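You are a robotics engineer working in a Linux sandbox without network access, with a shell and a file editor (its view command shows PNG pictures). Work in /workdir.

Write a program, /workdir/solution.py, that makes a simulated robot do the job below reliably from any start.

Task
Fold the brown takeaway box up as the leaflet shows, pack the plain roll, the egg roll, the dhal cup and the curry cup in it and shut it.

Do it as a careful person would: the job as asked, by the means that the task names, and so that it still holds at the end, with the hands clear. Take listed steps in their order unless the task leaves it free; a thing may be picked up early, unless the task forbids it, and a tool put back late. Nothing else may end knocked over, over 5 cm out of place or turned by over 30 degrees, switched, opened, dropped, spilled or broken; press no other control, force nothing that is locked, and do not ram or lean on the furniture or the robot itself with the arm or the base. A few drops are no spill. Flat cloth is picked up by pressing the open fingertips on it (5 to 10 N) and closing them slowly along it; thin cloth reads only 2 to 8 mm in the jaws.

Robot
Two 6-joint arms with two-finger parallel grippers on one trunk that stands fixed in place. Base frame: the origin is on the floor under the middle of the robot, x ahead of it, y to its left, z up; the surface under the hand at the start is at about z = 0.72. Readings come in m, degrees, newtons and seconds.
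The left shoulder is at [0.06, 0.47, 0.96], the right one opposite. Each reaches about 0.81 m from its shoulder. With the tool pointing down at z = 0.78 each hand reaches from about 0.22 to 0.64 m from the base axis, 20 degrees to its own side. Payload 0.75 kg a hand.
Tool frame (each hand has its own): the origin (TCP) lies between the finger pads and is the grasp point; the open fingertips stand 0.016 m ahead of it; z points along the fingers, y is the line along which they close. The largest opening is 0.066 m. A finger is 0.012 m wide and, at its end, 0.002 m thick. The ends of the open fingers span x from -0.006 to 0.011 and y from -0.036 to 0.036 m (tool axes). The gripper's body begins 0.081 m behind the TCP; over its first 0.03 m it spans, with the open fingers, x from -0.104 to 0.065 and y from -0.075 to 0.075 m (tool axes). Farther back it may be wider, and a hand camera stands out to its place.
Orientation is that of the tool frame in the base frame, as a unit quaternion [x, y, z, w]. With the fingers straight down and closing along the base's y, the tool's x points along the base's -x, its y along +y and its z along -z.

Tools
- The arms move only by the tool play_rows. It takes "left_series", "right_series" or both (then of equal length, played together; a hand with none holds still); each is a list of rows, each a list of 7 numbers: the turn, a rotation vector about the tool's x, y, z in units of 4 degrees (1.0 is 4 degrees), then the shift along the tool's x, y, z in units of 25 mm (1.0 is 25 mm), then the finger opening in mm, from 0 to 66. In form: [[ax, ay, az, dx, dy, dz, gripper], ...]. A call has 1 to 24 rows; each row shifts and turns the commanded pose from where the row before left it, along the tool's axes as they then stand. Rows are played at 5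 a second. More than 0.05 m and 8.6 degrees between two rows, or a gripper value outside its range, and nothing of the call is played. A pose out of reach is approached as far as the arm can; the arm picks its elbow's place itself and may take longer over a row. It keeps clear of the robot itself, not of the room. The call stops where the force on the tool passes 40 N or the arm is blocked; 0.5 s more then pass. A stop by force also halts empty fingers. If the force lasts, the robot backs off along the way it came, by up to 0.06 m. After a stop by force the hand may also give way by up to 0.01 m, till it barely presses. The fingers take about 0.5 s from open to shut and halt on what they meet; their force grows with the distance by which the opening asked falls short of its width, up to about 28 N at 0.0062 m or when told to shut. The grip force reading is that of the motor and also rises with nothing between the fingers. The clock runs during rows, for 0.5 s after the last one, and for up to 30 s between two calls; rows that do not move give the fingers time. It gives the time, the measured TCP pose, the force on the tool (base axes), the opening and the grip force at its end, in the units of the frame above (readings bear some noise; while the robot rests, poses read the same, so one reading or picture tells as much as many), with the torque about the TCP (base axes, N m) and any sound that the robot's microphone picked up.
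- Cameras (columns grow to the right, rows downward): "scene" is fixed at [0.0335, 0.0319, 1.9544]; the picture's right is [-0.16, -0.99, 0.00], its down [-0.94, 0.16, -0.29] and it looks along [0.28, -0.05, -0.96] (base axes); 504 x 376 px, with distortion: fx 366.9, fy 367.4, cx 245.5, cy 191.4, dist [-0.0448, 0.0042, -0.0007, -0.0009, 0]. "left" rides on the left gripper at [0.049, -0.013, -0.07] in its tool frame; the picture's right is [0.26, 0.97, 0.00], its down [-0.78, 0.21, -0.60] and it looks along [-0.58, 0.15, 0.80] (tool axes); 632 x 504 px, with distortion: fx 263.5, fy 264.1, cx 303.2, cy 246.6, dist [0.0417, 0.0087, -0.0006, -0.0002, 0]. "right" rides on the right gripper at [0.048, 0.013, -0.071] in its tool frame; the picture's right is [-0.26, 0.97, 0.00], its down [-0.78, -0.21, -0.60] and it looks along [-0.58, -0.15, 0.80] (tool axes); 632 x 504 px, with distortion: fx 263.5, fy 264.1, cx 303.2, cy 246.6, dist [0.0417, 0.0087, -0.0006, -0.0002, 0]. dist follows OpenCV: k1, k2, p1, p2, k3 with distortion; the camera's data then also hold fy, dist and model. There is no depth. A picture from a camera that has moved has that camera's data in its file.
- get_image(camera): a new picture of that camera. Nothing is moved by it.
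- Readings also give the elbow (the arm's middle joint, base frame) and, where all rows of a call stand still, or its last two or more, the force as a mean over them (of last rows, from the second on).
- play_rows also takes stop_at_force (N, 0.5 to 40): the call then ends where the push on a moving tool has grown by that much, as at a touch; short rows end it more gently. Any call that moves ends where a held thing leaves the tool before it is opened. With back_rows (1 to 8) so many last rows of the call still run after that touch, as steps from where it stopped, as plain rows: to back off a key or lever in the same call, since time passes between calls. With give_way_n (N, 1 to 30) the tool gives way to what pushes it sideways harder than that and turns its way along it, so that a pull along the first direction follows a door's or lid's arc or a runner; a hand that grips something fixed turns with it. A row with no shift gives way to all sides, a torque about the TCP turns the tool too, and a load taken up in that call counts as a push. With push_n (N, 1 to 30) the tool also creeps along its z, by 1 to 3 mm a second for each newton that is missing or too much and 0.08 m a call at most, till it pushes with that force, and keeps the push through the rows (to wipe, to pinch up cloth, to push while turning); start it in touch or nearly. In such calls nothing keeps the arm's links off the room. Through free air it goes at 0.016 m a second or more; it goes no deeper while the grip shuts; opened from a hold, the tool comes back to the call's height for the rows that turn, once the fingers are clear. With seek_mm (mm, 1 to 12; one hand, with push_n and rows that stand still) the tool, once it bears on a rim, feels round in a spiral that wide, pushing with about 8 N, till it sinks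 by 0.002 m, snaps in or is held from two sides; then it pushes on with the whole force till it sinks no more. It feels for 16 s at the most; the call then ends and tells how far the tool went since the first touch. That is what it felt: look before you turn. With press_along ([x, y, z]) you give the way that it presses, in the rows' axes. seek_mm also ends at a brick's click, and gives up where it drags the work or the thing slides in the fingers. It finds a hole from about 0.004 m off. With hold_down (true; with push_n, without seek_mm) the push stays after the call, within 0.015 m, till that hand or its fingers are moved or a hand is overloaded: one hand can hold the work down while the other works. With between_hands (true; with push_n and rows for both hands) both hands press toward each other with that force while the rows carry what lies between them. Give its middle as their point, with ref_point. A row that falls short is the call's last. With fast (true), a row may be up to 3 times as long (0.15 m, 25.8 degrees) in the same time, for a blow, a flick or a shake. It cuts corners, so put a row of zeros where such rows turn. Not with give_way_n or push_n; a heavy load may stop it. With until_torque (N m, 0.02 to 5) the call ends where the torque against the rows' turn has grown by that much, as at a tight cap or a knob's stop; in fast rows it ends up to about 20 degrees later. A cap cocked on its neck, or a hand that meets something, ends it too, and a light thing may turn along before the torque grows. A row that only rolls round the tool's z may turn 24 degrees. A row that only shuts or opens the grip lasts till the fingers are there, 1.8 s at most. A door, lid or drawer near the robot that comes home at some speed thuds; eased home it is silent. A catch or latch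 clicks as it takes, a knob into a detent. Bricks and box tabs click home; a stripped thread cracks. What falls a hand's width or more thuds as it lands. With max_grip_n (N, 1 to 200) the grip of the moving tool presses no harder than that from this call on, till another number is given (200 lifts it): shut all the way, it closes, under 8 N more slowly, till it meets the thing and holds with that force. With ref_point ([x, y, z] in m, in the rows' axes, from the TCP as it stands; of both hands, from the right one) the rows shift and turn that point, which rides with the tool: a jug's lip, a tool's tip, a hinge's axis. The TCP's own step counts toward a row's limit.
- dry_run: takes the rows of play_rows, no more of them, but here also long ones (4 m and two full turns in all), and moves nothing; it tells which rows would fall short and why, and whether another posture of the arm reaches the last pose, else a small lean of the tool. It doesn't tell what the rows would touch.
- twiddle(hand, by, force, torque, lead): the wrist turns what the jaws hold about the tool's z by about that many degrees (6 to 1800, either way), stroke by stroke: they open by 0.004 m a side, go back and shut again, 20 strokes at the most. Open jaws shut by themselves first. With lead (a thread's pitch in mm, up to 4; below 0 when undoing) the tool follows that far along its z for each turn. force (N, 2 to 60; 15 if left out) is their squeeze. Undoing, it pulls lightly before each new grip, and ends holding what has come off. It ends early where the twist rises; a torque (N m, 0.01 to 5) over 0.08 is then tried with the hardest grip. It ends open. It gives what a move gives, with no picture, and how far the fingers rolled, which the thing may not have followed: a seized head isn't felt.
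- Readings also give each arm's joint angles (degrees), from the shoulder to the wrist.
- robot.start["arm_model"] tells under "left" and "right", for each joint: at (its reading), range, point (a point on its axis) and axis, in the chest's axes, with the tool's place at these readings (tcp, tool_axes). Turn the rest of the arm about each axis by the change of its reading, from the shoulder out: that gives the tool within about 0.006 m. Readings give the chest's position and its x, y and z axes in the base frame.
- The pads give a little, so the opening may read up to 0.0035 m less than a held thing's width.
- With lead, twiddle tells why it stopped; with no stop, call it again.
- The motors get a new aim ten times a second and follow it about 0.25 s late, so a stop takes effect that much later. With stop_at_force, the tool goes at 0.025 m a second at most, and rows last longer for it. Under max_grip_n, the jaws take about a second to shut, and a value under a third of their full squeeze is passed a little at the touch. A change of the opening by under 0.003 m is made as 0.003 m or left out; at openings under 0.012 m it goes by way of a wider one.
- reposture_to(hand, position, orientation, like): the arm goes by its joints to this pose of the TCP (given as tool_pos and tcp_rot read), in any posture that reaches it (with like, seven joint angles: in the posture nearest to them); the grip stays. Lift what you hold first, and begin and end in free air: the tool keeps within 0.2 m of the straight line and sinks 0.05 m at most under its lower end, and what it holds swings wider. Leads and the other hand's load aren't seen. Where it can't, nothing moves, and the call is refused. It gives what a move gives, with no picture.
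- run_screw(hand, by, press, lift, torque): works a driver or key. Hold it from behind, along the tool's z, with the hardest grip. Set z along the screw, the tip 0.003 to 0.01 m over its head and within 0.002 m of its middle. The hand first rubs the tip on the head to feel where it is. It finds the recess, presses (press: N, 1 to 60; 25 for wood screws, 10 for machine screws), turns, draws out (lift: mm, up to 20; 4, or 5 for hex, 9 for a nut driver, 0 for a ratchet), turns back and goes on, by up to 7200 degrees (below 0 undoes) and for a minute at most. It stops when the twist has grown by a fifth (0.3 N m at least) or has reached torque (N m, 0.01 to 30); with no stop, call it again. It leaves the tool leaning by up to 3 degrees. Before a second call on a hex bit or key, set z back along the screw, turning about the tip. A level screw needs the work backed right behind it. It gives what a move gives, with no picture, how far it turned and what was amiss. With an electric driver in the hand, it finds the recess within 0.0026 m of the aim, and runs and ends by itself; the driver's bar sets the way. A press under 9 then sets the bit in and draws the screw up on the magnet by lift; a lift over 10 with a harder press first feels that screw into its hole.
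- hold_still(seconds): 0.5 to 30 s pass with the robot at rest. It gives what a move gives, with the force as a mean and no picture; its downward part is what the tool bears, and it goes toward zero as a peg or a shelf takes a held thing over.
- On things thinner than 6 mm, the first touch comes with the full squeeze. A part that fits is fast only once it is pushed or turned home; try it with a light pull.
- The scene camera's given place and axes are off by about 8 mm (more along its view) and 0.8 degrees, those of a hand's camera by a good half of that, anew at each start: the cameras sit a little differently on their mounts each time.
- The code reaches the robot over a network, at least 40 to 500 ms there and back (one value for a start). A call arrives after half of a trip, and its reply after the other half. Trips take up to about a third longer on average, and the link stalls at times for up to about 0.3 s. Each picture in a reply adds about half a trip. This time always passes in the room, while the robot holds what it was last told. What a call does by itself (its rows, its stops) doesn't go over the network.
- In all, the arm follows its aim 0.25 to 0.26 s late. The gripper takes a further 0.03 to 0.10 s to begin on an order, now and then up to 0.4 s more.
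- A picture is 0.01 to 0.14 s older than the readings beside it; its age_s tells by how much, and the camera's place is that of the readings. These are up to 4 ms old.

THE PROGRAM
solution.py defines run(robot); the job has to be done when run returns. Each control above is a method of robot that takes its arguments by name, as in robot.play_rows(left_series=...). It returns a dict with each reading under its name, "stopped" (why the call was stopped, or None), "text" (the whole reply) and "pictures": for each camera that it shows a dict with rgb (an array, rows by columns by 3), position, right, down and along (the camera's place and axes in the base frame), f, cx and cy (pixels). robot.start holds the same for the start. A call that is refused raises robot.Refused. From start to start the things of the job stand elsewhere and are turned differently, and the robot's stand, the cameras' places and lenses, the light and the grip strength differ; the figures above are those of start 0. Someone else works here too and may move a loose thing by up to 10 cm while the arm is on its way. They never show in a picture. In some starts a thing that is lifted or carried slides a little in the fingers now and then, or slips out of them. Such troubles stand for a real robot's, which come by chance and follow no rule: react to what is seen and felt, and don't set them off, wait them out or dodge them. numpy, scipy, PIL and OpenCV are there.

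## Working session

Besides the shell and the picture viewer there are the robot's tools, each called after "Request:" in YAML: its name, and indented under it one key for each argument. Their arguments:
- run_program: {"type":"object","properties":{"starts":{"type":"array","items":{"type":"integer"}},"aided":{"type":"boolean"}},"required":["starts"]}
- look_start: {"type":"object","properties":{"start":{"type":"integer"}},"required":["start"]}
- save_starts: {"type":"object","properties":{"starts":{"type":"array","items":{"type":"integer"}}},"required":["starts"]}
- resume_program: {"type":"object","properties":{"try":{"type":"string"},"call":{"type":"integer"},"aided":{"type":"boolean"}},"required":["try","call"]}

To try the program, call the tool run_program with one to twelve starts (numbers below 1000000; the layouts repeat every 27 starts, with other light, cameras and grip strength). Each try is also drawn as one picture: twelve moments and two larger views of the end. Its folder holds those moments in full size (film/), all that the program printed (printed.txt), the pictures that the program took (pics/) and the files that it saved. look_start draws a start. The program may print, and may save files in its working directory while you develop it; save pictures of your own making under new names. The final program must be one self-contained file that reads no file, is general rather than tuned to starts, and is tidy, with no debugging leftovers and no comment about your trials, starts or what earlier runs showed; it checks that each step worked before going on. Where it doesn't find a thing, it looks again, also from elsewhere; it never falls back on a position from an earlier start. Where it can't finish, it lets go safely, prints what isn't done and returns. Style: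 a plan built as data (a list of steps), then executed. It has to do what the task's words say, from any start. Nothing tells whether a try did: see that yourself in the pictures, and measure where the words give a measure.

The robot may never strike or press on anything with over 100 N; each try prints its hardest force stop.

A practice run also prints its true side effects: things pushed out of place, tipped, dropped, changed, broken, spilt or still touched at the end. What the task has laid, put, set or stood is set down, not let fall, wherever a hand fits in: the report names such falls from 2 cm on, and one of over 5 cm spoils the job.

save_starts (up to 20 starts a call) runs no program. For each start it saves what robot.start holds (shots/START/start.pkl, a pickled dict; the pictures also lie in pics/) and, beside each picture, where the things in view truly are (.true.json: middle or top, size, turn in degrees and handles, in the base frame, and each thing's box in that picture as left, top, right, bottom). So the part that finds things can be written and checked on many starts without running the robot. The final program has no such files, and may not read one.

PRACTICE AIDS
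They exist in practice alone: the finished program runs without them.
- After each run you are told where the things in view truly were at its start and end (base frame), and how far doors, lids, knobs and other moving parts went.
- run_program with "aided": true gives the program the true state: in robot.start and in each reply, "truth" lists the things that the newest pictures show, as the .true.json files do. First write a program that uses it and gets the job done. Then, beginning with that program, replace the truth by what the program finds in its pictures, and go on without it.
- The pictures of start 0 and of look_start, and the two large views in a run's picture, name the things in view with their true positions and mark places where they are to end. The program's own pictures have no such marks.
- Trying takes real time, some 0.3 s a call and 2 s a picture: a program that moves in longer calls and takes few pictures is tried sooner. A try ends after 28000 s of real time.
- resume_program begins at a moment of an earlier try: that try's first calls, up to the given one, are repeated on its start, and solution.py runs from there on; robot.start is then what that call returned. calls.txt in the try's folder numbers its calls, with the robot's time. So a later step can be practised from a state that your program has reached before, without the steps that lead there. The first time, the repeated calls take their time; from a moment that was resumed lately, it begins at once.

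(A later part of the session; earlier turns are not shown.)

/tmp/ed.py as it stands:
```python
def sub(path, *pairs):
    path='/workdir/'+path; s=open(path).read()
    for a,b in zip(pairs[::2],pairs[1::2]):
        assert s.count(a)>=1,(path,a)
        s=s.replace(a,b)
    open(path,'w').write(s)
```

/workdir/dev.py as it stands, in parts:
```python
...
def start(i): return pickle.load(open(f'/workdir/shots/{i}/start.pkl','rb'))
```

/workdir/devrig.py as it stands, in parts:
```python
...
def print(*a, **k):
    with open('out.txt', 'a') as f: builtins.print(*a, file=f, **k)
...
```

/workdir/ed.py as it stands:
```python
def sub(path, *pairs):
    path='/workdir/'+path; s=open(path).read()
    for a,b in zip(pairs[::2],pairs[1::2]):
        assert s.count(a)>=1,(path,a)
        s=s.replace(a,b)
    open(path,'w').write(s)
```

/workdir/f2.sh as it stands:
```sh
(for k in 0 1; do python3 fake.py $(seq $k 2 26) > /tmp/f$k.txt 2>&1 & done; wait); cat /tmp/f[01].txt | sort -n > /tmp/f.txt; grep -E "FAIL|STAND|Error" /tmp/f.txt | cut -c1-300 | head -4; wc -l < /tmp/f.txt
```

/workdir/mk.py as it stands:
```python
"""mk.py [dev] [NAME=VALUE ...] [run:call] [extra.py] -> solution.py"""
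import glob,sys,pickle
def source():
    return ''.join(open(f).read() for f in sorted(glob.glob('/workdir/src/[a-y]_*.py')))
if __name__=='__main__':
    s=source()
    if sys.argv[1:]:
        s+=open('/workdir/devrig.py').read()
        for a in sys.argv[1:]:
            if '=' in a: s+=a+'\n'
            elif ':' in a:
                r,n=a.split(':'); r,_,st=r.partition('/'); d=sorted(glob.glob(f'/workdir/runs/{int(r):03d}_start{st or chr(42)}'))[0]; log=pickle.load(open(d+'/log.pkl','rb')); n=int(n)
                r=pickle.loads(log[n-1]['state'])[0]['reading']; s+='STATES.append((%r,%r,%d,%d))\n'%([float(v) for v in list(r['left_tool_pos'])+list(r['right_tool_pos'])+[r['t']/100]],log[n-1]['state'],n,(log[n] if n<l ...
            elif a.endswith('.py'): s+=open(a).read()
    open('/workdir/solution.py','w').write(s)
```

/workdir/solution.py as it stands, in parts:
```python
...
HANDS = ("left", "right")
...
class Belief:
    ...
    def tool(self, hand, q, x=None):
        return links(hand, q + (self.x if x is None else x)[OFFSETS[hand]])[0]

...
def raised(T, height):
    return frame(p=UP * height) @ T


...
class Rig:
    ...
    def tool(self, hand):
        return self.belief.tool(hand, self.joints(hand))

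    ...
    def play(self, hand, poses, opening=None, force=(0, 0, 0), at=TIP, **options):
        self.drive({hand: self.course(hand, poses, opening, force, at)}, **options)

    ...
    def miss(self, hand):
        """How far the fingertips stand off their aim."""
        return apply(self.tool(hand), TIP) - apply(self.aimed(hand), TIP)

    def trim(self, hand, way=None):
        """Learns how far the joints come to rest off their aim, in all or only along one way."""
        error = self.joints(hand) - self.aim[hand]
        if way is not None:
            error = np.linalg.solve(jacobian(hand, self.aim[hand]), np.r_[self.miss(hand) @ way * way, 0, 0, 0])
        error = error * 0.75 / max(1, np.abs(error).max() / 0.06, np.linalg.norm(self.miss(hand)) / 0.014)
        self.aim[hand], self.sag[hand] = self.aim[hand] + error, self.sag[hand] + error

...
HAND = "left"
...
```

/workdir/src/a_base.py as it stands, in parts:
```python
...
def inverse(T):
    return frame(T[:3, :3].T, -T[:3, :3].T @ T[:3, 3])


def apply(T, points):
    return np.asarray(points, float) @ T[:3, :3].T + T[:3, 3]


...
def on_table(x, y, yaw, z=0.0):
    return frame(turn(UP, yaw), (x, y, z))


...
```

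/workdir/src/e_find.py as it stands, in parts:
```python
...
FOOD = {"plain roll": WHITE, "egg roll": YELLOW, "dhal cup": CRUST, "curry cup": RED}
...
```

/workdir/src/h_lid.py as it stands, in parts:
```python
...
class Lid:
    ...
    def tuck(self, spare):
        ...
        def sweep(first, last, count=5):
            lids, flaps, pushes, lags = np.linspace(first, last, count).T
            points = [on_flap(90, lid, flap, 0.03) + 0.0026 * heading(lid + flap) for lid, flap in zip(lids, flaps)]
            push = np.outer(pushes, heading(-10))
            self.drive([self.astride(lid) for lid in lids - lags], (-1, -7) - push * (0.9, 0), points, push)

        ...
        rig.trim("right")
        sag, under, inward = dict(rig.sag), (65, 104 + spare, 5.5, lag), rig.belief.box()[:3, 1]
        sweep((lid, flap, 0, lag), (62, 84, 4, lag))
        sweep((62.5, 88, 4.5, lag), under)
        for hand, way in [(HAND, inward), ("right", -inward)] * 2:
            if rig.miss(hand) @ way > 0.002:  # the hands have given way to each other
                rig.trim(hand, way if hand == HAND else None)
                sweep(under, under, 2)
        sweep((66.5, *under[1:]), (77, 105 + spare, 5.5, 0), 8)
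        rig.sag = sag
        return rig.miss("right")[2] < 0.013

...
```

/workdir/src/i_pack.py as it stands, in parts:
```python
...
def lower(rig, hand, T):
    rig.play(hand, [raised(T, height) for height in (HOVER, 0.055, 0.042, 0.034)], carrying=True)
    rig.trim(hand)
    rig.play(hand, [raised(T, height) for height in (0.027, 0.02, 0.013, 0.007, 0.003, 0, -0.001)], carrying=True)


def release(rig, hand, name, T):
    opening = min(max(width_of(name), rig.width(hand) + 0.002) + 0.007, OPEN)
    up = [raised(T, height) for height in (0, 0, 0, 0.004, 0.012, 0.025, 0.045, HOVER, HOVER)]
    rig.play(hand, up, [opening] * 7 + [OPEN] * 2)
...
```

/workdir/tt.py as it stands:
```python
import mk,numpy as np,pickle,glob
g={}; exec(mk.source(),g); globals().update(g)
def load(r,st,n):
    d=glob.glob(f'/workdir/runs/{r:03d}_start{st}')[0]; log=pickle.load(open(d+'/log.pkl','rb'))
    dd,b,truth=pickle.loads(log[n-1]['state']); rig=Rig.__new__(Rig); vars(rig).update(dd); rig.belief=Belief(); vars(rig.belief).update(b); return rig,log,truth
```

```bash
cd /workdir && python3 lt.py 93 75; grep -nE "^pack the" -B12 -A3 runs/093_start51/out.txt | cut -c1-200; grep -nE "^pack the" -B10 -A2 runs/093_start82/out.txt | cut -c1-200; grep -nE "^pack the" -B8 -A12 runs/093_start90/out.txt | cut -c1-200; cat > a_.py <<'EOF'
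from tt import *
for d in sorted(glob.glob('runs/093_*')):
    log=pickle.load(open(d+'/log.pkl','rb'))
    n=max(k for k,e in enumerate(log) if e.get('step')==27)
    dd,b,tr=pickle.loads(log[n]['state']); B=tr['brown takeaway box']; T=inverse(on_table(*B['centre'][:2],B['yaw']))
    print(d[5:],*['%s %d,%d,%d y%d t%d;'%(k[:5],*apply(T,tr[k]['centre'])*1000,(tr[k]['yaw']-B['yaw']+90)%180-90,tr[k]['tilt']) for k in FOOD])
EOF
python3 a_.py
```

```text
-- runs/093_start75
#709 tuck  BW 90 lid 54 LF  54 tip  -86,129 | boxerr y  4.1 | l  61, 63 r  -90, 34 
#712 genex BW 90 lid 54 LF  54 tip  -86,130 | boxerr y  4.4 | l  61, 63 r -155,138 seen 90 53 54
#715 sweep BW 90 lid 61 LF  86 tip  -78, 90 | boxerr y  6.4 | l  57, 60 r  -72,105 
#716 sweep BW 90 lid 62 LF 113 tip  -59, 80 | boxerr y  6.4 | l  57, 60 r  -64, 90 
#717 sweep BW 90 lid 70 LF 118 tip  -58, 60 | boxerr y  9.4 | l  53, 58 r  -66, 57 
#718 press BW 86 lid 77 LF  90 tip  -75, 55 | boxerr y  9.4 | l  57, 57 r -100, 72 
#719 press BW 90 lid 73 LF  96 tip  -75, 54 | boxerr y 10.4 | l  52, 62 r -101, 71 
636-#602 travel<carry l 9,-16,129 e4,-4,6 F5,-3,-2 w49.6/4 | CC=427,324,850,73,1
637-#603 travel<carry l 3,-3,129 e1,-1,1 F4,-2,-2 w49.6/4 | CC=420,337,851,69,1
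638-#604 LOOK l m0.90 at 411,341,1 err -3,2,0.4 RBE=88(88)? LBE=85(85)? IW=100(96)
639-#605 travel<carry l 1,35,83 e0,0,0 F1,0,3 w49.6/4 | CC=416,373,804,68,1
640-#606 lower<carry l 2,36,48 e1,0,0 F1,1,1 w49.6/5 | CC=416,374,769,68,1
641-#607 lower<carry l -2,33,13 e0,0,0 F-1,0,2 w47.0/6 | CC=413,370,737,69 >> stopped in row 7 (left hand): the held thing left the tool; the commanded pose is now the measured one
642-#608 carry<pack l -2,33,13 e0,0,0 F4,-1,-1 w47.0/6 |
643-#609 travel<carry l 2,-269,79 e-2,3,-5 F-6,7,1 w47.0/5 | CC=421,74,805,173,3
644-#610 travel<carry l -19,-306,72 e0,1,-2 F-6,8,1 w47.0/6 | CC=400,36,798,-173,3
645-#611 lower<carry l -18,-311,47 e0,0,0 F-1,2,1 w47.0/5 | CC=401,31,773,-172,2
646-#612 lower<carry l -19,-311,9 e0,1,-2 F-4,7,2 w47.0/6 | CC=400,31,735,-173,2
647-#613 release<carry l -19,-313,77 e-1,-1,-3 F0,0,-4 w65.9/0 | CC=400,30,734,-173
648:pack the curry cup: a move was stopped: stopped in row 7 (left hand): the held thing left the tool; the commanded pose is now the measured one
649-#614 let_go<recover l -19,-313,79 e0,-2,-1 F0,0,-3 w65.9/0 |
650-#615 let_go<recover l -21,-314,137 e-2,-2,-3 F2,-2,-3 w65.9/0 |
651-#616 let_go<recover r -111,-918,253 e-3,0,-1 F0,0,0 w65.9/0 |
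664-#627 LOOK l m0.88 at 417,203,0 err -1,6,0.3 RBE=90(88)? LBE=84(86)? LF=54(54)?
665-#628 travel<carry l 0,34,84 e1,-1,0 F8,-4,-3 w49.7/4 | CC=426,228,804,122
666-#629 lower<carry l -4,34,50 e0,-1,0 F1,0,2 w49.7/3 | CC=421,227,770,122
667-#630 lower<carry l -1,37,13 e0,0,0 F-1,0,1 w46.9/4 | CC=423,230,737,122 >> stopped in row 7 (left hand): the held thing left the tool; the commanded pose is now the measured one
668-#631 carry<pack l -2,37,14 e-1,0,0 F0,1,-2 w46.9/3 |
669-#632 travel<carry l -98,-292,75 e-2,1,-6 F-5,13,1 w46.9/4 | CC=320,-86,800,-133,6
670-#633 travel<carry l -132,-329,74 e0,0,-1 F-1,4,2 w46.9/3 | CC=283,-123,798,-119,1
671-#634 lower<carry l -130,-328,47 e0,1,0 F1,-2,1 w46.9/4 | CC=286,-120,770,-118,1
672-#635 lower<carry l -130,-333,11 e2,-2,0 F-3,7,1 w46.9/3 | CC=286,-125,734,-118
673-#636 release<carry l -130,-331,76 e2,0,-4 F1,-2,-3 w66.0/0 |
674:pack the curry cup: a move was stopped: stopped in row 7 (left hand): the held thing left the tool; the commanded pose is now the measured one
675-#637 let_go<recover l -130,-331,77 e2,0,-3 F2,-4,-3 w66.0/0 |
676-#638 let_go<recover l -131,-314,133 e0,2,-5 F5,-13,0 w66.0/0 |
565-#531 FOOD dhal cup m0.26 at 298,33,0 err -2,-3,0
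566-#531 FOOD curry cup m0.22 at 291,-89,0 err -2,-2,0
567-== 24 pack the plain roll (after #531, 1797s)
568-#532 travel<park l -87,304,260 e0,-1,1 F5,2,1 w65.8/0 |
569-#533 travel<take r 137,-350,117 e-6,5,-2 F-10,-8,1 w66.0/0 |
570-#534 travel<take r 137,-350,76 e-2,1,0 F2,1,2 w66.0/0 |
571-#535 FOOD plain roll m0.12 at 568,-78,128 err 2,1,0
572-#536 take<carry r 150,-355,27 e0,-1,-2 F-10,-8,3 w58.1/0 |
573:pack the plain roll: the right hand does not reach there
574-#537 let_go<recover l -88,304,259 e-1,-1,0 F3,1,0 w65.8/0 |
575-#538 let_go<recover r 151,-354,27 e0,0,-2 F-10,-8,2 w66.0/0 |
576-#539 let_go<recover r 138,-363,88 e0,0,1 F10,9,-2 w66.0/0 |
577-#540 travel<park r -87,-854,265 e3,-1,6 F5,0,1 w66.0/0 |
578-#541 travel<park r -88,-854,265 e0,0,1 F5,-1,1 w66.0/0 |
579-#542 LOOK s m0.97 at 419,274,-0 err 1,-3,-0.4 RBE=90(90)? LBE=84(84)?
580-== 24 pack the plain roll (after #542, 1821s)
581-#543 travel<take r 144,-341,73 e-2,2,-1 F-1,-1,1 w66.0/0 |
582-#544 FOOD plain roll m0.17 at 568,-79,128 err 2,0,0
583-#545 take<carry r 155,-353,31 e0,-1,-1 F-4,-2,1 w58.1/0 |
584-#546 take<carry r 152,-346,11 e-2,4,3 F-7,-6,4 w58.1/0 |
585-#547 take<carry r 153,-344,10 e-1,6,2 F-8,-8,3 w38.5/3 | PR=563,-76,734,-51
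093_start51 plain 53,1,736 y1 t0; egg r -45,0,736 y1 t0; dhal  0,-25,737 y48 t0; curry 0,34,737 y68 t0;
093_start75 plain 47,4,736 y0 t0; egg r -51,3,736 y0 t0; dhal  -3,-29,737 y-37 t0; curry -3,35,737 y51 t0;
093_start82 plain 50,7,736 y0 t0; egg r -51,6,736 y0 t0; dhal  -4,-35,737 y-41 t0; curry 4,33,737 y-59 t0;
093_start86 plain 52,0,736 y1 t0; egg r -49,3,736 y0 t0; dhal  0,-28,737 y73 t0; curry 0,35,737 y9 t0;
093_start87 plain 52,5,736 y0 t0; egg r -52,4,736 y0 t0; dhal  -5,-27,737 y10 t0; curry -2,36,737 y63 t0;
093_start88 plain 50,8,736 y0 t0; egg r -50,7,736 y0 t0; dhal  5,-21,737 y-80 t0; curry -2,38,737 y57 t0;
093_start89 plain 50,5,736 y0 t0; egg r -52,6,736 y0 t0; dhal  0,-26,737 y89 t0; curry -3,35,737 y-3 t0;
093_start90 plain 50,5,736 y-1 t0; egg r -49,-2,736 y0 t0; dhal  -3,-27,737 y38 t0; curry 2,33,737 y-24 t0;
093_start91 plain 49,4,736 y0 t0; egg r -51,-3,736 y-1 t0; dhal  0,-26,737 y40 t0; curry -3,34,737 y84 t0;
093_start92 plain 51,6,736 y-1 t0; egg r -50,2,736 y0 t0; dhal  -3,-23,737 y-59 t0; curry 0,34,737 y-9 t0;
093_start93 plain 48,8,736 y0 t0; egg r -51,0,736 y-1 t0; dhal  0,-25,737 y-59 t0; curry -1,31,737 y27 t0;
093_start94 plain 50,4,736 y0 t0; egg r -52,4,736 y0 t0; dhal  -2,-25,737 y82 t0; curry -2,35,737 y19 t0;
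```

```bash
cd /workdir && for d in runs/093_start*; do grep -E "drive<press_home" -B1 $d/out.txt | head -2 | cut -c1-130 | sed "s/^/${d:14} /" | sed 's/drive<//; s/ w[0-9.]*\/[0-9]*//g'; done; sed -n '/#717 /,/The box/p' runs/093_start75/out.txt | cut -c1-190 | head -50
```

```text
51 #666 sweep l 1,55,54 e1,-5,1 F-2,5,1 r -5,-66,56 e-5,4,-2 F-7,-8,3 | BW=90 lid=75 LF=125
51 #667 press_home l 2,57,53 e2,-2,2 F-3,1,3 r 0,-100,71 e0,1,-2 F7,6,-4 | BW=87 lid=82 LF=93
75 #717 sweep l -4,53,58 e-4,-7,6 F-2,5,0 r -2,-66,57 e-2,4,-1 F-5,-8,4 | box=420,151,-1 lid=70 LF=118 PR=468,1
75 #718 press_home l -4,57,57 e-4,-3,6 F-3,2,2 r 2,-100,72 e2,0,-1 F5,5,-4 | BW=86 lid=77 LF=90 CC=417,188,737,
82 #689 sweep l -3,54,55 e-3,-5,3 F-3,5,1 r -1,-68,56 e-1,3,-1 F-7,-9,4 | BW=90 lid=75 LF=123
82 #690 press_home l -2,57,53 e-2,-2,1 F-3,0,1 r 1,-100,74 e1,0,1 F6,6,-4 | BW=87 lid=83 LF=93
86 #664 sweep l -2,56,55 e-2,-3,2 F-2,6,1 r 1,-70,56 e1,1,-2 F-4,-8,4 | box=414,156,-1 BW=90 lid=75 LF=117 ER=36
86 #665 press_home l -1,60,53 e-1,0,2 F-2,1,3 r 3,-101,71 e3,-1,-1 F6,7,-4 | BW=87 lid=83 LF=93 RBE=89 CC=414,19
87 #685 sweep l -2,56,55 e-2,-4,3 F-2,5,-1 r -1,-67,57 e-1,3,0 F-6,-11,5 | BW=90 lid=76 LF=118 CC=416,197,737,-
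87 #686 press_home l 0,58,54 e0,-1,3 F-6,2,0 r 4,-100,72 e4,0,0 F6,6,-4 | BW=87 lid=82 LF=93
88 #645 sweep l 0,57,54 e0,-2,1 F-2,6,1 r 0,-68,58 e0,3,0 F-7,-10,5 | box=412,152,-1 BW=90 lid=76 LF=122 ER=361
88 #646 press_home l 0,61,53 e0,2,2 F-2,0,3 r 4,-103,71 e4,-2,-1 F5,6,-4 | BW=87 lid=82 LF=93
89 #648 sweep l 1,56,54 e1,-3,2 F-3,5,3 r -2,-68,56 e-2,2,-2 F-7,-10,4 | BW=90 lid=76 LF=124
89 #649 press_home l 2,59,54 e2,0,2 F-5,1,2 r 3,-101,72 e3,0,-1 F6,8,-4 | BW=87 lid=83 LF=93 DC=424,132,737,-92
90 #672 sweep l -3,59,52 e-3,-1,-1 F-3,5,0 r 3,-70,59 e3,0,1 F-5,-9,4 | lid=82 LF=106
90 #673 press_home l -3,59,52 e-3,-1,0 F-2,1,2 r 3,-101,71 e3,0,-2 F6,6,-5 | LF=92
91 #689 sweep l 2,57,53 e2,-3,1 F-2,5,0 r 0,-68,57 e0,2,-1 F-5,-10,2 | BW=90 lid=76 LF=117 CC=416,197,737,-96 E
91 #690 press_home l 2,59,53 e2,0,2 F-1,1,3 r 2,-100,72 e2,0,-1 F6,7,-5 | BW=87 lid=82 LF=93 RBE=89 PR=469,167,
92 #647 sweep l 1,54,57 e1,-6,4 F-1,5,-1 r 0,-70,57 e0,1,0 F-4,-8,3 | box=413,157,-1 BW=90 lid=72 LF=115
92 #648 press_home l 2,56,56 e2,-3,5 F-4,2,1 r 1,-101,72 e1,0,0 F5,6,-5 | BW=86 lid=79 LF=93 DC=409,132,737,120 
93 #656 sweep l -2,55,57 e-2,-5,5 F-1,3,-2 r 1,-69,59 e1,1,2 F-5,-8,4 | box=412,156,-1 BW=90 lid=72 LF=116
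93 #657 press_home l -2,58,56 e-2,-1,5 F-2,2,3 r 2,-100,72 e2,0,0 F6,5,-4 | BW=86 lid=78 LF=93 RBE=89 CC=412,189
94 #673 sweep l -4,56,55 e-4,-4,2 F-3,4,-1 r 0,-69,57 e0,1,0 F-4,-8,3 | BW=90 lid=74 LF=116
94 #674 press_home l -3,58,54 e-3,-1,3 F-2,1,2 r 3,-100,73 e3,0,0 F6,6,-4 | BW=87 lid=81 LF=93
#717 drive<sweep l -4,53,58 e-4,-7,6 F-2,5,0 w55.4/2 r -2,-66,57 e-2,4,-1 F-5,-8,4 w0.0/26 | box=420,151,-1 lid=70 LF=118 PR=468,156,736,179
#718 drive<press_home l -4,57,57 e-4,-3,6 F-3,2,2 w55.0/1 r 2,-100,72 e2,0,-1 F5,5,-4 w0.0/26 | BW=86 lid=77 LF=90 CC=417,188,737,50 ER=368,157,736,-2
#719 drive<press_home l -2,52,62 e-2,-7,16 F-10,8,24 w52.6/2 | BW=90 lid=73 LF=96 CC=419,188,737,49 DC=416,122,737,-38 ER=370,157,736,-2
#720 drive<tuck l -7,61,58 e-7,-2,-2 F2,0,3 w59.5/0 | box=421,148,-1 BW=84 lid=63 LF=66 CC=418,186,737,50 DC=416,120,737,-38 ER=370,154,736,-2 PR=469,154,736,179
#721 tuck<<genexpr> r 2,-140,64 e2,-1,-1 F5,4,-5 w0.0/26 |
#722 tuck<<genexpr> r 2,-153,139 e2,-1,1 F0,0,-4 w0.0/25 |
#723 LOOK r m0.77 at 418,154,-1 err -3,6,0.5 RBE=92(89)? LBE=89(89)? lid=59(63) LF=56(66)
#724 tuck<<genexpr> r 0,-102,151 e0,0,-1 F-5,-5,2 w0.0/26 |
#725 tuck<<genexpr> r 3,-69,139 e1,0,0 F-6,-6,3 w0.0/25 |
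#726 drive<sweep l -7,59,61 e-7,-4,1 F0,3,-5 w59.8/1 r -1,-71,106 e-1,3,3 F-5,-8,4 w0.0/26 | box=420,145,-1 BW=87 lid=61 LF=90 CC=418,183,737,50 DC=415,117,737,-38 ER=369,152,736,-2 PR=468,1
#727 drive<sweep l -7,58,60 e-7,-4,1 F-2,4,-4 w59.8/1 r -4,-61,90 e-4,5,2 F-5,-8,2 w0.0/26 | LF=116
#728 drive<sweep l -5,51,60 e-5,-9,8 F-2,5,0 w56.4/0 r -6,-64,58 e-6,5,0 F-4,-6,2 w0.0/26 | box=421,143,-2 BW=90 lid=68 LF=119 DC=415,115,737,-38
#729 drive<press_home l -3,54,61 e-3,-5,9 F-3,1,2 w54.2/0 r 1,-102,70 e1,-2,-3 F6,5,-5 w0.0/26 | box=423,140,-2 BW=86 lid=74 LF=68 CC=420,179,737,49 DC=417,112,737,-39 ER=371,148,736,-2 PR=4
#730 drive<tuck l -6,62,59 e-6,-1,-1 F1,0,3 w59.3/0 | BW=83 lid=62
#731 tuck<<genexpr> r 3,-139,65 e3,1,0 F5,5,-4 w0.0/26 |
#732 tuck<<genexpr> r 2,-154,138 e2,-1,0 F0,0,-4 w0.0/26 |
#733 LOOK r m0.76 at 420,146,-1 err -3,6,0.9 RBE=92(89)? LBE=89(89)? BW=88(83) lid=57(62) LF=57(68)
#734 tuck<<genexpr> r 0,-99,156 e0,1,0 F-5,-4,2 w0.0/26 |
#735 tuck<<genexpr> r 0,-68,144 e0,0,0 F-4,-6,1 w0.0/26 |
#736 drive<sweep l -6,60,61 e-6,-4,1 F-1,3,-5 w59.5/1 r 0,-70,107 e0,4,4 F-4,-6,3 w0.0/26 | box=422,138,-2 BW=88 lid=59 LF=92 CC=420,177,737,49 DC=417,110,737,-38 ER=371,146,736,-2 PR=471,14
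#737 drive<sweep l -5,58,62 e-5,-5,2 F-1,5,-3 w59.3/0 r -4,-58,90 e-4,5,1 F-4,-8,2 w0.0/26 | box=423,136,-2 LF=118 PR=471,142,736,178
#738 drive<sweep l -5,50,60 e-5,-9,8 F-1,3,-1 w55.9/0 r -5,-63,58 e-5,4,0 F-6,-8,4 w0.0/26 | box=423,134,-2 BW=90 lid=68 LF=121 CC=421,175,737,49 DC=417,107,737,-39 ER=372,143,736,-3
#739 drive<press_home l -3,54,60 e-3,-6,9 F-3,1,2 w56.4/1 r 3,-102,71 e3,-2,-1 F6,6,-4 w0.0/26 | box=425,131,-2 BW=86 lid=74 LF=70 CC=423,172,737,49 DC=419,104,737,-39 ER=373,140,736,-3 PR=4
#740 drive<tuck l -6,62,58 e-6,-1,-2 F1,0,2 w59.3/0 |
#741 tuck<<genexpr> r 3,-138,64 e3,1,-1 F4,5,-4 w0.0/26 | BW=84 lid=63
#742 tuck<<genexpr> r 3,-153,139 e3,-1,1 F0,1,-4 w0.0/26 |
#743 LOOK r m0.77 at 423,138,-1 err -2,7,0.6 RBE=92(89)? LBE=89(89)? BW=88(84) lid=57(63) LF=57(70)
#744 tuck<<genexpr> r -1,-100,153 e-1,2,1 F-4,-5,3 w0.0/26 |
#745 tuck<<genexpr> r 0,-67,141 e0,0,0 F-5,-7,2 w0.0/26 |
#746 drive<sweep l -6,57,60 e-6,-5,1 F0,3,-4 w59.5/0 r -1,-72,105 e-1,2,3 F-3,-7,4 w0.0/26 | box=424,129,-3 BW=89 LF=87 CC=423,170,737,48 DC=418,102,737,-39 PR=472,135,736,177
#747 drive<sweep l -5,57,60 e-5,-5,3 F0,4,-2 w59.5/1 r -4,-64,90 e-4,3,1 F-4,-9,4 w0.0/26 | LF=114 ER=373,138,736,-4
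#748 drive<sweep l -5,53,57 e-5,-7,5 F-1,5,-1 w55.9/0 r -5,-66,58 e-5,5,1 F-5,-7,4 w0.0/26 | lid=71 LF=120
#749 drive<press_home l -5,56,55 e-5,-4,4 F-3,2,1 w56.4/0 r 3,-102,73 e3,-1,0 F6,5,-4 w0.0/26 | box=425,127,-3 BW=86 lid=79 LF=93
#750 drive<press_home l -6,56,47 e-6,-3,1 F-6,3,7 w53.8/1 | BW=88 lid=93 LF=86
#751 release<shut_lid |
#752 release<shut_lid l 0,60,73 e0,-4,8 F5,-3,-4 w53.5/0 |
#753 release<shut_lid l -2,83,151 e-2,-1,9 F-1,2,-4 w53.5/0 |
#754 travel<park l -105,443,261 e0,1,1 F5,1,1 w66.0/0 |
#755 travel<shut_lid r -35,-86,120 e0,0,0 F0,0,2 w66.0/0 |
#757 LOOK r m0.96 at 427,132,-2 err 2,5,1.4 RBE=92(90)? LBE=89(90)? IW=100(96) lid=95(94) RLW=90(94) LLW=90(94)
#758 travel<park r 53,-587,273 e-1,-4,-2 F6,0,1 w66.0/0 |
The box is folded, packed and shut.
```

```bash
cd /workdir && cp -r src old/src93 && cat > a_.py <<'EOF'
from ed import sub
sub('src/h_lid.py','''        sweep((66.5, *under[1:]), (77, 105 + spare, 5.5, 0), 8)
        rig.sag = sag
''','''        lent = {hand: rig.sag[hand] - sag[hand] for hand in HANDS}
        for first, last in np.linspace(under, (77, 105 + spare, 5.5, 0), 9)[[[1, 4], [5, 8]], :]:
            sweep(first, last, 4)
            if rig.miss(HAND)[2] > 0.0025:  # the lid lags behind
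                rig.trim(HAND)
                sweep(last, last, 2)
        rig.sag = {hand: rig.sag[hand] - lent[hand] for hand in HANDS}
''')
sub('src/i_pack.py','''    rig.play(hand, [raised(T, height) for height in (0.027, 0.02, 0.013, 0.007, 0.003, 0, -0.001)], carrying=True)
''','''    try:
        rig.play(hand, [raised(T, height) for height in (0.027, 0.02, 0.013, 0.007, 0.003, 0, -0.001)], carrying=True)
    except Stopped:
        if rig.tool(hand)[2, 3] > T[2, 3] + 0.005:  # else it has only shifted in the fingers as it touched down
            raise
''')
EOF
python3 a_.py && python3 mk.py && bash f2.sh && awk 'length>120' solution.py; for s in 75 90 93; do grep -n "== 29" runs/093_start$s/out.txt; grep -E "drive<lead_over" runs/093_start$s/out.txt | tail -1 | cut -c1-60; done; sed -n 1,60p mk.py
```

```text
27
733:== 29 shut the lid (after #693, 2025s)
#708 drive<lead_over l -5,61,62 e-5,-2,2 F-2,1,-1 w58.1/0 | 
691:== 29 shut the lid (after #648, 2085s)
#663 drive<lead_over l -2,63,60 e-2,0,0 F-2,1,0 w58.3/1 | li
674:== 29 shut the lid (after #633, 1869s)
#647 drive<lead_over l -1,63,61 e-1,0,1 F-2,1,-2 w58.0/1 | l
"""mk.py [dev] [NAME=VALUE ...] [run:call] [extra.py] -> solution.py"""
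import glob,sys,pickle
def source():
    return ''.join(open(f).read() for f in sorted(glob.glob('/workdir/src/[a-y]_*.py')))
if __name__=='__main__':
    s=source()
    if sys.argv[1:]:
        s+=open('/workdir/devrig.py').read()
        for a in sys.argv[1:]:
            if '=' in a: s+=a+'\n'
            elif ':' in a:
                r,n=a.split(':'); r,_,st=r.partition('/'); d=sorted(glob.glob(f'/workdir/runs/{int(r):03d}_start{st or chr(42)}'))[0]; log=pickle.load(open(d+'/log.pkl','rb')); n=int(n)
                r=pickle.loads(log[n-1]['state'])[0]['reading']; s+='STATES.append((%r,%r,%d,%d))\n'%([float(v) for v in list(r['left_tool_pos'])+list(r['right_tool_pos'])+[r['t']/100]],log[n-1]['state'],n,(log[n] if n<len(log) else log[n-1])['step']); print(d,s[-9:].strip())
            elif a.endswith('.py'): s+=open(a).read()
    open('/workdir/solution.py','w').write(s)
```

```bash
cd /workdir && python3 mk.py dev TRIES=1 093/75:693 093/90:648 093/93:633
```

```text
/workdir/runs/093_start75 693,29))
/workdir/runs/093_start90 648,29))
/workdir/runs/093_start93 633,29))
```

Request:
resume_program:
  try: "093_start75"
  call: 693
  aided: true

```text
start 75: the program ran to its end; ended at 1711 s after 38 calls; force stops 0; side effects: none; picture: runs/094_start75/film.png
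truly, at the start (base frame, m): brown takeaway box middle [0.401, 0.282, 0.721], turned -1.0 degrees; plain roll middle [0.555, 0.045, 0.733], turned 78.0 degrees; brown takeaway box inside top [0.401, 0.284, 0.723], turned -1.0 degrees; egg roll middle [0.574, -0.026, 0.733], turned -89.0 degrees; dhal cup middle [0.281, 0.044, 0.734], turned 83.0 degrees; curry cup middle [0.39, -0.028, 0.734], turned 170.0 degrees; brown takeaway box left side middle [0.278, 0.284, 0.721], turned to 0.0 degrees (shut 90.0, open 0.0); brown takeaway box back wall middle [0.403, 0.39, 0.721], turned to -0.0 degrees (shut 90.0, open 0.0); brown takeaway box front wall middle [0.4, 0.174, 0.721], turned to -0.0 degrees (shut 90.0, open 0.0); brown takeaway box wall top middle [0.399, 0.144, 0.721], turned to -0.0 degrees (shut 90.0, open 0.0); brown takeaway box left back ear middle [0.28, 0.391, 0.721], turned to 0.0 degrees (shut 90.0, open 0.0); brown takeaway box left front ear middle [0.277, 0.176, 0.721], turned to -0.0 degrees (shut 90.0, open 0.0); brown takeaway box right side middle [0.524, 0.28, 0.721], turned to 0.0 degrees (shut 90.0, open 0.0); brown takeaway box inner wall middle [0.399, 0.114, 0.721], turned to -0.0 degrees (shut 90.0, open 0.0); brown takeaway box right back ear middle [0.526, 0.388, 0.721], turned to 0.0 degrees (shut 90.0, open 0.0); brown takeaway box right front ear middle [0.523, 0.173, 0.721], turned to -0.0 degrees (shut 90.0, open 0.0)
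truly, at the end (base frame, m): blue tub lid middle [0.395, 0.76, 0.736], turned 0.0 degrees; yellow day tag middle [0.202, 0.743, 0.748], turned -90.0 degrees; peg holder middle [0.202, 0.785, 0.729], turned -90.0 degrees; folded orange t-shirt middle [0.469, -0.272, 0.749], turned -89.0 degrees; folded orange t-shirt middle [0.476, -0.269, 0.729], turned -91.0 degrees; brown takeaway box back wall middle [0.424, 0.239, 0.748], turned to 87.7 degrees (shut 90.0, open 0.0)
truly, parts that move: brown takeaway box left side turns from 90 (shut) to 0 (open) degrees: 0 at the start, 0 to 140.7 on the way, 89.7 at the end; brown takeaway box back wall turns from 90 (shut) to 0 (open) degrees: -0 at the start, -1.9 to 90.5 on the way, 87.7 at the end; brown takeaway box front wall turns from 90 (shut) to 0 (open) degrees: -0 at the start, -0 to 90.6 on the way, 89.5 at the end; brown takeaway box wall top turns from 90 (shut) to 0 (open) degrees: -0 at the start, -0 to 97.6 on the way, 82.8 at the end; brown takeaway box left back ear turns from 90 (shut) to 0 (open) degrees: 0 at the start, -12.6 to 151 on the way, 89.5 at the end; brown takeaway box left front ear turns from 90 (shut) to 0 (open) degrees: -0 at the start, -12.7 to 152.1 on the way, 89.6 at the end; brown takeaway box right side turns from 90 (shut) to 0 (open) degrees: 0 at the start, 0 to 140.9 on the way, 89 at the end; brown takeaway box inner wall turns from 90 (shut) to 0 (open) degrees: -0 at the start, -0 to 109.1 on the way, 96.3 at the end
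```

Request:
resume_program:
  try: "093_start93"
  call: 633
  aided: true

```text
start 93: the program ran to its end; ended at 1573 s after 37 calls; force stops 0; side effects: none; picture: runs/095_start93/film.png
truly, at the start (base frame, m): brown takeaway box middle [0.384, 0.166, 0.721], turned -10.0 degrees; plain roll middle [0.425, -0.055, 0.734], turned 85.0 degrees; brown takeaway box inside top [0.384, 0.167, 0.723], turned -10.0 degrees; egg roll middle [0.567, -0.107, 0.733], turned 73.0 degrees; dhal cup middle [0.344, -0.147, 0.734], turned -123.0 degrees; curry cup middle [0.453, -0.131, 0.734], turned 146.0 degrees; brown takeaway box front wall middle [0.365, 0.059, 0.721], turned to -0.0 degrees (shut 90.0, open 0.0); brown takeaway box left front ear middle [0.244, 0.082, 0.722], turned to -0.0 degrees (shut 90.0, open 0.0); brown takeaway box left side middle [0.263, 0.188, 0.721], turned to -0.0 degrees (shut 90.0, open 0.0); brown takeaway box wall top middle [0.359, 0.03, 0.721], turned to -0.0 degrees (shut 90.0, open 0.0); brown takeaway box inner wall middle [0.354, 0.001, 0.721], turned to -0.0 degrees (shut 90.0, open 0.0); brown takeaway box back wall middle [0.403, 0.272, 0.721], turned to -0.0 degrees (shut 90.0, open 0.0); brown takeaway box right front ear middle [0.486, 0.038, 0.721], turned to 0.0 degrees (shut 90.0, open 0.0); brown takeaway box right side middle [0.505, 0.144, 0.721], turned to 0.0 degrees (shut 90.0, open 0.0); brown takeaway box left back ear middle [0.282, 0.293, 0.721], turned to 0.0 degrees (shut 90.0, open 0.0); brown takeaway box right back ear middle [0.524, 0.25, 0.721], turned to 0.0 degrees (shut 90.0, open 0.0)
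truly, at the end (base frame, m): blue tub lid middle [0.395, 0.66, 0.736], turned 0.0 degrees; yellow day tag middle [0.202, 0.643, 0.748], turned -90.0 degrees; peg holder middle [0.202, 0.685, 0.729], turned -90.0 degrees; folded orange t-shirt middle [0.469, -0.372, 0.749], turned -89.0 degrees; folded orange t-shirt middle [0.476, -0.369, 0.729], turned -91.0 degrees; long divider middle [0.271, 0.91, 0.743], turned -90.0 degrees; divider rack middle [0.235, 0.91, 0.729], turned -90.0 degrees; brown takeaway box back wall middle [0.414, 0.239, 0.748], turned to 87.8 degrees (shut 90.0, open 0.0)
truly, parts that move: brown takeaway box front wall turns from 90 (shut) to 0 (open) degrees: -0 at the start, -0 to 90.6 on the way, 89.5 at the end; brown takeaway box left front ear turns from 90 (shut) to 0 (open) degrees: -0 at the start, -15.4 to 151.4 on the way, 89.6 at the end; brown takeaway box left side turns from 90 (shut) to 0 (open) degrees: -0 at the start, -0 to 142 on the way, 89.7 at the end; brown takeaway box wall top turns from 90 (shut) to 0 (open) degrees: -0 at the start, -0 to 98.4 on the way, 81.2 at the end; brown takeaway box inner wall turns from 90 (shut) to 0 (open) degrees: -0 at the start, -0 to 108.8 on the way, 98 at the end; brown takeaway box back wall turns from 90 (shut) to 0 (open) degrees: -0 at the start, -1.9 to 90.5 on the way, 87.8 at the end; brown takeaway box right front ear turns from 90 (shut) to 0 (open) degrees: 0 at the start, -10.5 to 144.4 on the way, 89.6 at the end; brown takeaway box right side turns from 90 (shut) to 0 (open) degrees: 0 at the start, 0 to 139.7 on the way, 89.7 at the end
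```

```bash
cd /workdir; python3 lt.py 94; python3 lt.py 95; grep -hE "sweep|press_home|^The box|== end" runs/094_start75/out.txt runs/095_start93/out.txt | cut -c1-150 | sed 's/drive<//; s/ w[0-9.]*\/[0-9]*//g'
```

```text
-- runs/094_start75
#709 tuck  BW 90 lid 52 LF  54 tip  -84,134 | boxerr y  3.6 | l  59, 64 r  -90, 33 
#712 genex BW 90 lid 52 LF  54 tip  -84,134 | boxerr y  3.4 | l  61, 64 r -153,137 seen 89 54 55
#715 sweep BW 90 lid 60 LF  85 tip  -78, 92 | boxerr y  5.4 | l  56, 60 r  -71,105 
#716 sweep BW 88 lid 64 LF 106 tip  -63, 80 | boxerr y  5.4 | l  56, 60 r  -66, 89 
#717 sweep BW 90 lid 66 LF 113 tip  -61, 71 | boxerr y  6.4 | l  54, 59 r  -67, 73 
#718 sweep BW 89 lid 71 LF 114 tip  -60, 61 | boxerr y  6.4 | l  54, 56 r  -67, 71 
#719 sweep BW 89 lid 75 LF 115 tip  -59, 51 | boxerr y  6.4 | l  54, 55 r  -67, 57 
#720 sweep BW 86 lid 80 LF 114 tip  -57, 45 | boxerr y  6.4 | l  56, 53 r  -67, 58 
#721 press BW 87 lid 84 LF  92 tip  -73, 34 | boxerr y  3.4 | l  60, 51 r -101, 72 
#722 press BW 90 lid 93 LF  87 tip  -73,  2 | boxerr y  0.4 | l  61, 46 r -101, 73 
-- runs/095_start93
#648 tuck  BW 90 lid 54 LF  52 tip  -87,130 | boxerr y -1.4 | l  63, 62 r  -90, 32 
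#651 genex BW 90 lid 54 LF  52 tip  -86,131 | boxerr y -3.1 | l  65, 63 r -152,139 seen 90 55 52
#654 sweep BW 90 lid 61 LF  82 tip  -81, 92 | boxerr y -2.1 | l  61, 60 r  -71,106 
#655 sweep BW 90 lid 63 LF 104 tip  -66, 80 | boxerr y -2.1 | l  61, 59 r  -66, 91 
#656 sweep BW 90 lid 66 LF 111 tip  -63, 70 | boxerr y -1.1 | l  59, 59 r  -68, 74 
#657 sweep BW 90 lid 67 LF 113 tip  -61, 67 | boxerr y -1.1 | l  58, 58 r  -67, 75 
#658 sweep BW 90 lid 74 LF 114 tip  -61, 51 | boxerr y -1.1 | l  57, 56 r  -69, 59 
#659 sweep BW 90 lid 76 LF 116 tip  -59, 46 | boxerr y -1.1 | l  58, 54 r  -69, 59 
#660 press BW 87 lid 86 LF  92 tip  -73, 28 | boxerr y -1.1 | l  60, 50 r -101, 73 
#661 press BW 90 lid 93 LF  87 tip  -73,  2 | boxerr y -1.1 | l  59, 48 r -102, 73 
#715 sweep l -6,56,60 e-6,-6,2 F0,3,-3 r 1,-71,105 e1,2,2 F-6,-8,5 | lid=60 LF=85 CC=417,188,737,50 DC=414,122,737,-39 ER=368,15
#716 sweep l -5,56,60 e-5,-5,2 F-2,5,-3 r 2,-66,89 e2,1,0 F-4,-9,4 | BW=88 lid=64 LF=106
#717 sweep l -5,54,59 e-1,-2,1 F-2,6,-1 r -1,-67,73 e-1,2,-1 F-1,-2,2 | box=419,151,-2 BW=90 LF=113
#718 sweep l -2,54,56 e-2,-6,1 F-6,3,9 r -2,-67,71 e-2,2,-2 F0,-2,1 | lid=71
#719 sweep l -2,54,55 e0,-1,1 F-2,5,0 r -1,-67,57 e-1,3,0 F-5,-8,3 | lid=75 LF=115
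#720 sweep l -1,56,53 e-1,-4,1 F-5,3,5 r 0,-67,58 e0,3,0 F-4,-7,3 | box=421,151,-2 BW=86 lid=80 CC=419,188,737,49 DC=416,122,737
#721 press_home l 0,60,51 e0,1,-1 F-6,1,5 r 2,-101,72 e2,-1,-1 F6,6,-3 | box=422,154,-2 lid=84 LF=92 CC=420,191,737,49 DC=416,12
#722 press_home l 0,61,46 e0,2,1 F-9,4,15 | box=421,157,-2 BW=90 lid=93 LF=87 CC=419,193,737,49 DC=416,127,737,-39 ER=370,162,736,-3 PR=
The box is folded, packed and shut.
== end (after #731, 131s) RS=89 LS=90 RFE=90 LFE=90 RBE=90 LBE=90 FW=90 WT=83 IW=96 BW=88 lid=94 RLW=94 LLW=94 LF=86
#654 sweep l -1,61,60 e-1,-1,2 F-1,5,-3 r 2,-71,106 e2,2,4 F-4,-7,3 | box=412,158,-1 lid=61 LF=82 DC=412,132,737,120 ER=361,159,7
#655 sweep l -1,61,59 e-1,0,2 F-1,5,-3 r 4,-66,91 e4,1,2 F-4,-10,4 | lid=63 LF=104
#656 sweep l 0,59,59 e0,0,1 F-1,5,-2 r 2,-68,74 e2,2,1 F0,-1,2 | lid=66 LF=111
#657 sweep l 0,58,58 e0,-2,3 F-5,6,7 r 2,-67,75 e2,2,1 F1,-2,2 | LF=113 CC=412,190,737,26
#658 sweep l 1,57,56 e0,-1,1 F-1,5,1 r 1,-69,59 e1,2,1 F-4,-8,3 | lid=74
#659 sweep l 1,58,54 e1,-2,1 F-2,3,9 r 1,-69,59 e1,2,1 F-4,-8,3 | lid=76 LF=116
#660 press_home l 0,60,50 e0,1,-1 F-3,0,5 r 4,-101,73 e4,-1,0 F5,6,-4 | BW=87 lid=86 LF=92
#661 press_home l 0,59,48 e0,0,2 F-6,3,15 | BW=90 lid=93 LF=87
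The box is folded, packed and shut.
== end (after #670, 127s) RS=90 LS=90 RFE=90 LFE=90 RBE=90 LBE=90 FW=90 WT=81 IW=98 BW=88 lid=94 RLW=92 LLW=94 LF=85
```

```bash
cd /workdir && python3 mk.py && bash f2.sh && awk 'length>120' solution.py; wc solution.py; python3 -m pyflakes solution.py 2>&1 | head; grep -nE "open\(|pickle|truth|imwrite|np\.save|time\.|os\.|sys\." solution.py; grep -n "print(" solution.py; python3 - <<'EOF'
import ast,re,tokenize,io
s=open('/workdir/solution.py').read()
t=ast.parse(s)
names=[n.name for n in ast.walk(t) if isinstance(n,(ast.FunctionDef,ast.ClassDef))]+[x.id for n in t.body if isinstance(n,ast.Assign) for tg in n.targets for x in ast.walk(tg) if isinstance(x,ast.Name)]
print('unused:',[n for n in names if len(re.findall(r'\b'+n+r'\b',s))<2])
for tok in tokenize.generate_tokens(io.StringIO(s).readline):
    if tok.type==tokenize.COMMENT and '-----' not in tok.string: print(tok.start[0],tok.string)
EOF
```

```text
27
  2266  14346 112305 solution.py
python3.13: No module named pyflakes
2217:            print(f"letting go: {trouble}")
2261:                print(f"{title}: {trouble}")
2264:            print("Not done:", "; ".join(step[0] for step in PLAN[index:]))
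2266:    print("The box is folded, packed and shut.")
unused: []
147 # The ranges keep the elbow and the wrist bent.
213 # The box's frame lies in the middle of its floor, halfway through the card: x toward the right side,
214 # y toward the lid, z up. Outlines are those of the flat blank, in mm, anticlockwise, each beginning
215 # with its crease.
269 # middle of the fingertips' ends in the tool's frame
361 # cuts across the flutes show as dark, dashed lines
362 # hidden once locked
395 # of the cut, in pixels
404 # pixels for a millimetre
426 # Colours are warmth and redness beyond those of the table.
430 # no hand reaches things that lie farther ahead
568 # in the box, crust differs from card only by its brightness
587 # shares of the outline that have to show
588 # a crease whose angle is in doubt by more degrees is sought anew
801 # how far each joint trails its command
802 # N m per radian
854 # things found, likenesses of others, searches in vain
1081 # One finger holds the blank down beside a crease while the other draws the flap toward it.
1083 # the fingers' inner faces part by this much for each length toward the palm
1084 # a crease that was held at an angle comes to rest at KEPT * (angle - LOST)
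1086 # how the fingers may slant along a crease
1091 # width, and where along the crease to work
1115 # friction reads more near the shoulder
1185 # the outer fingertip meets the edge with its lowest corner
1189 # a fresh crease is stiffest
1299 # these bend back on the blank
1328 # the first one is for coming down, well clear of the ear
1399 # any farther, and the inner finger would stand in a slot of the floor
1625 # the lid's length, and its angle when the flap is first touched
1626 # where the right hand backs the front wall
1627 # Fold angles, and their doubts, of the shut lid and of one that has sprung open.
1779 # the hands have given way to each other
1785 # the lid lags behind
1797 # the flap has come out with the finger
1910 # corners of the gripper's body
1911 # how far ahead the robot's own stand reaches
2039 # so that the fingers hide other spots than before
2082 # else it has only shifted in the fingers as it touched down
2121 # it has slipped out of the fingers
2145 # to come at it from another side
```

```bash
cd /workdir && cp solution.py old/solution96.py && cp -r src old/src96 && md5sum solution.py
```

```text
cd155ff184ada3123c95880d0f11cd90  solution.py
```

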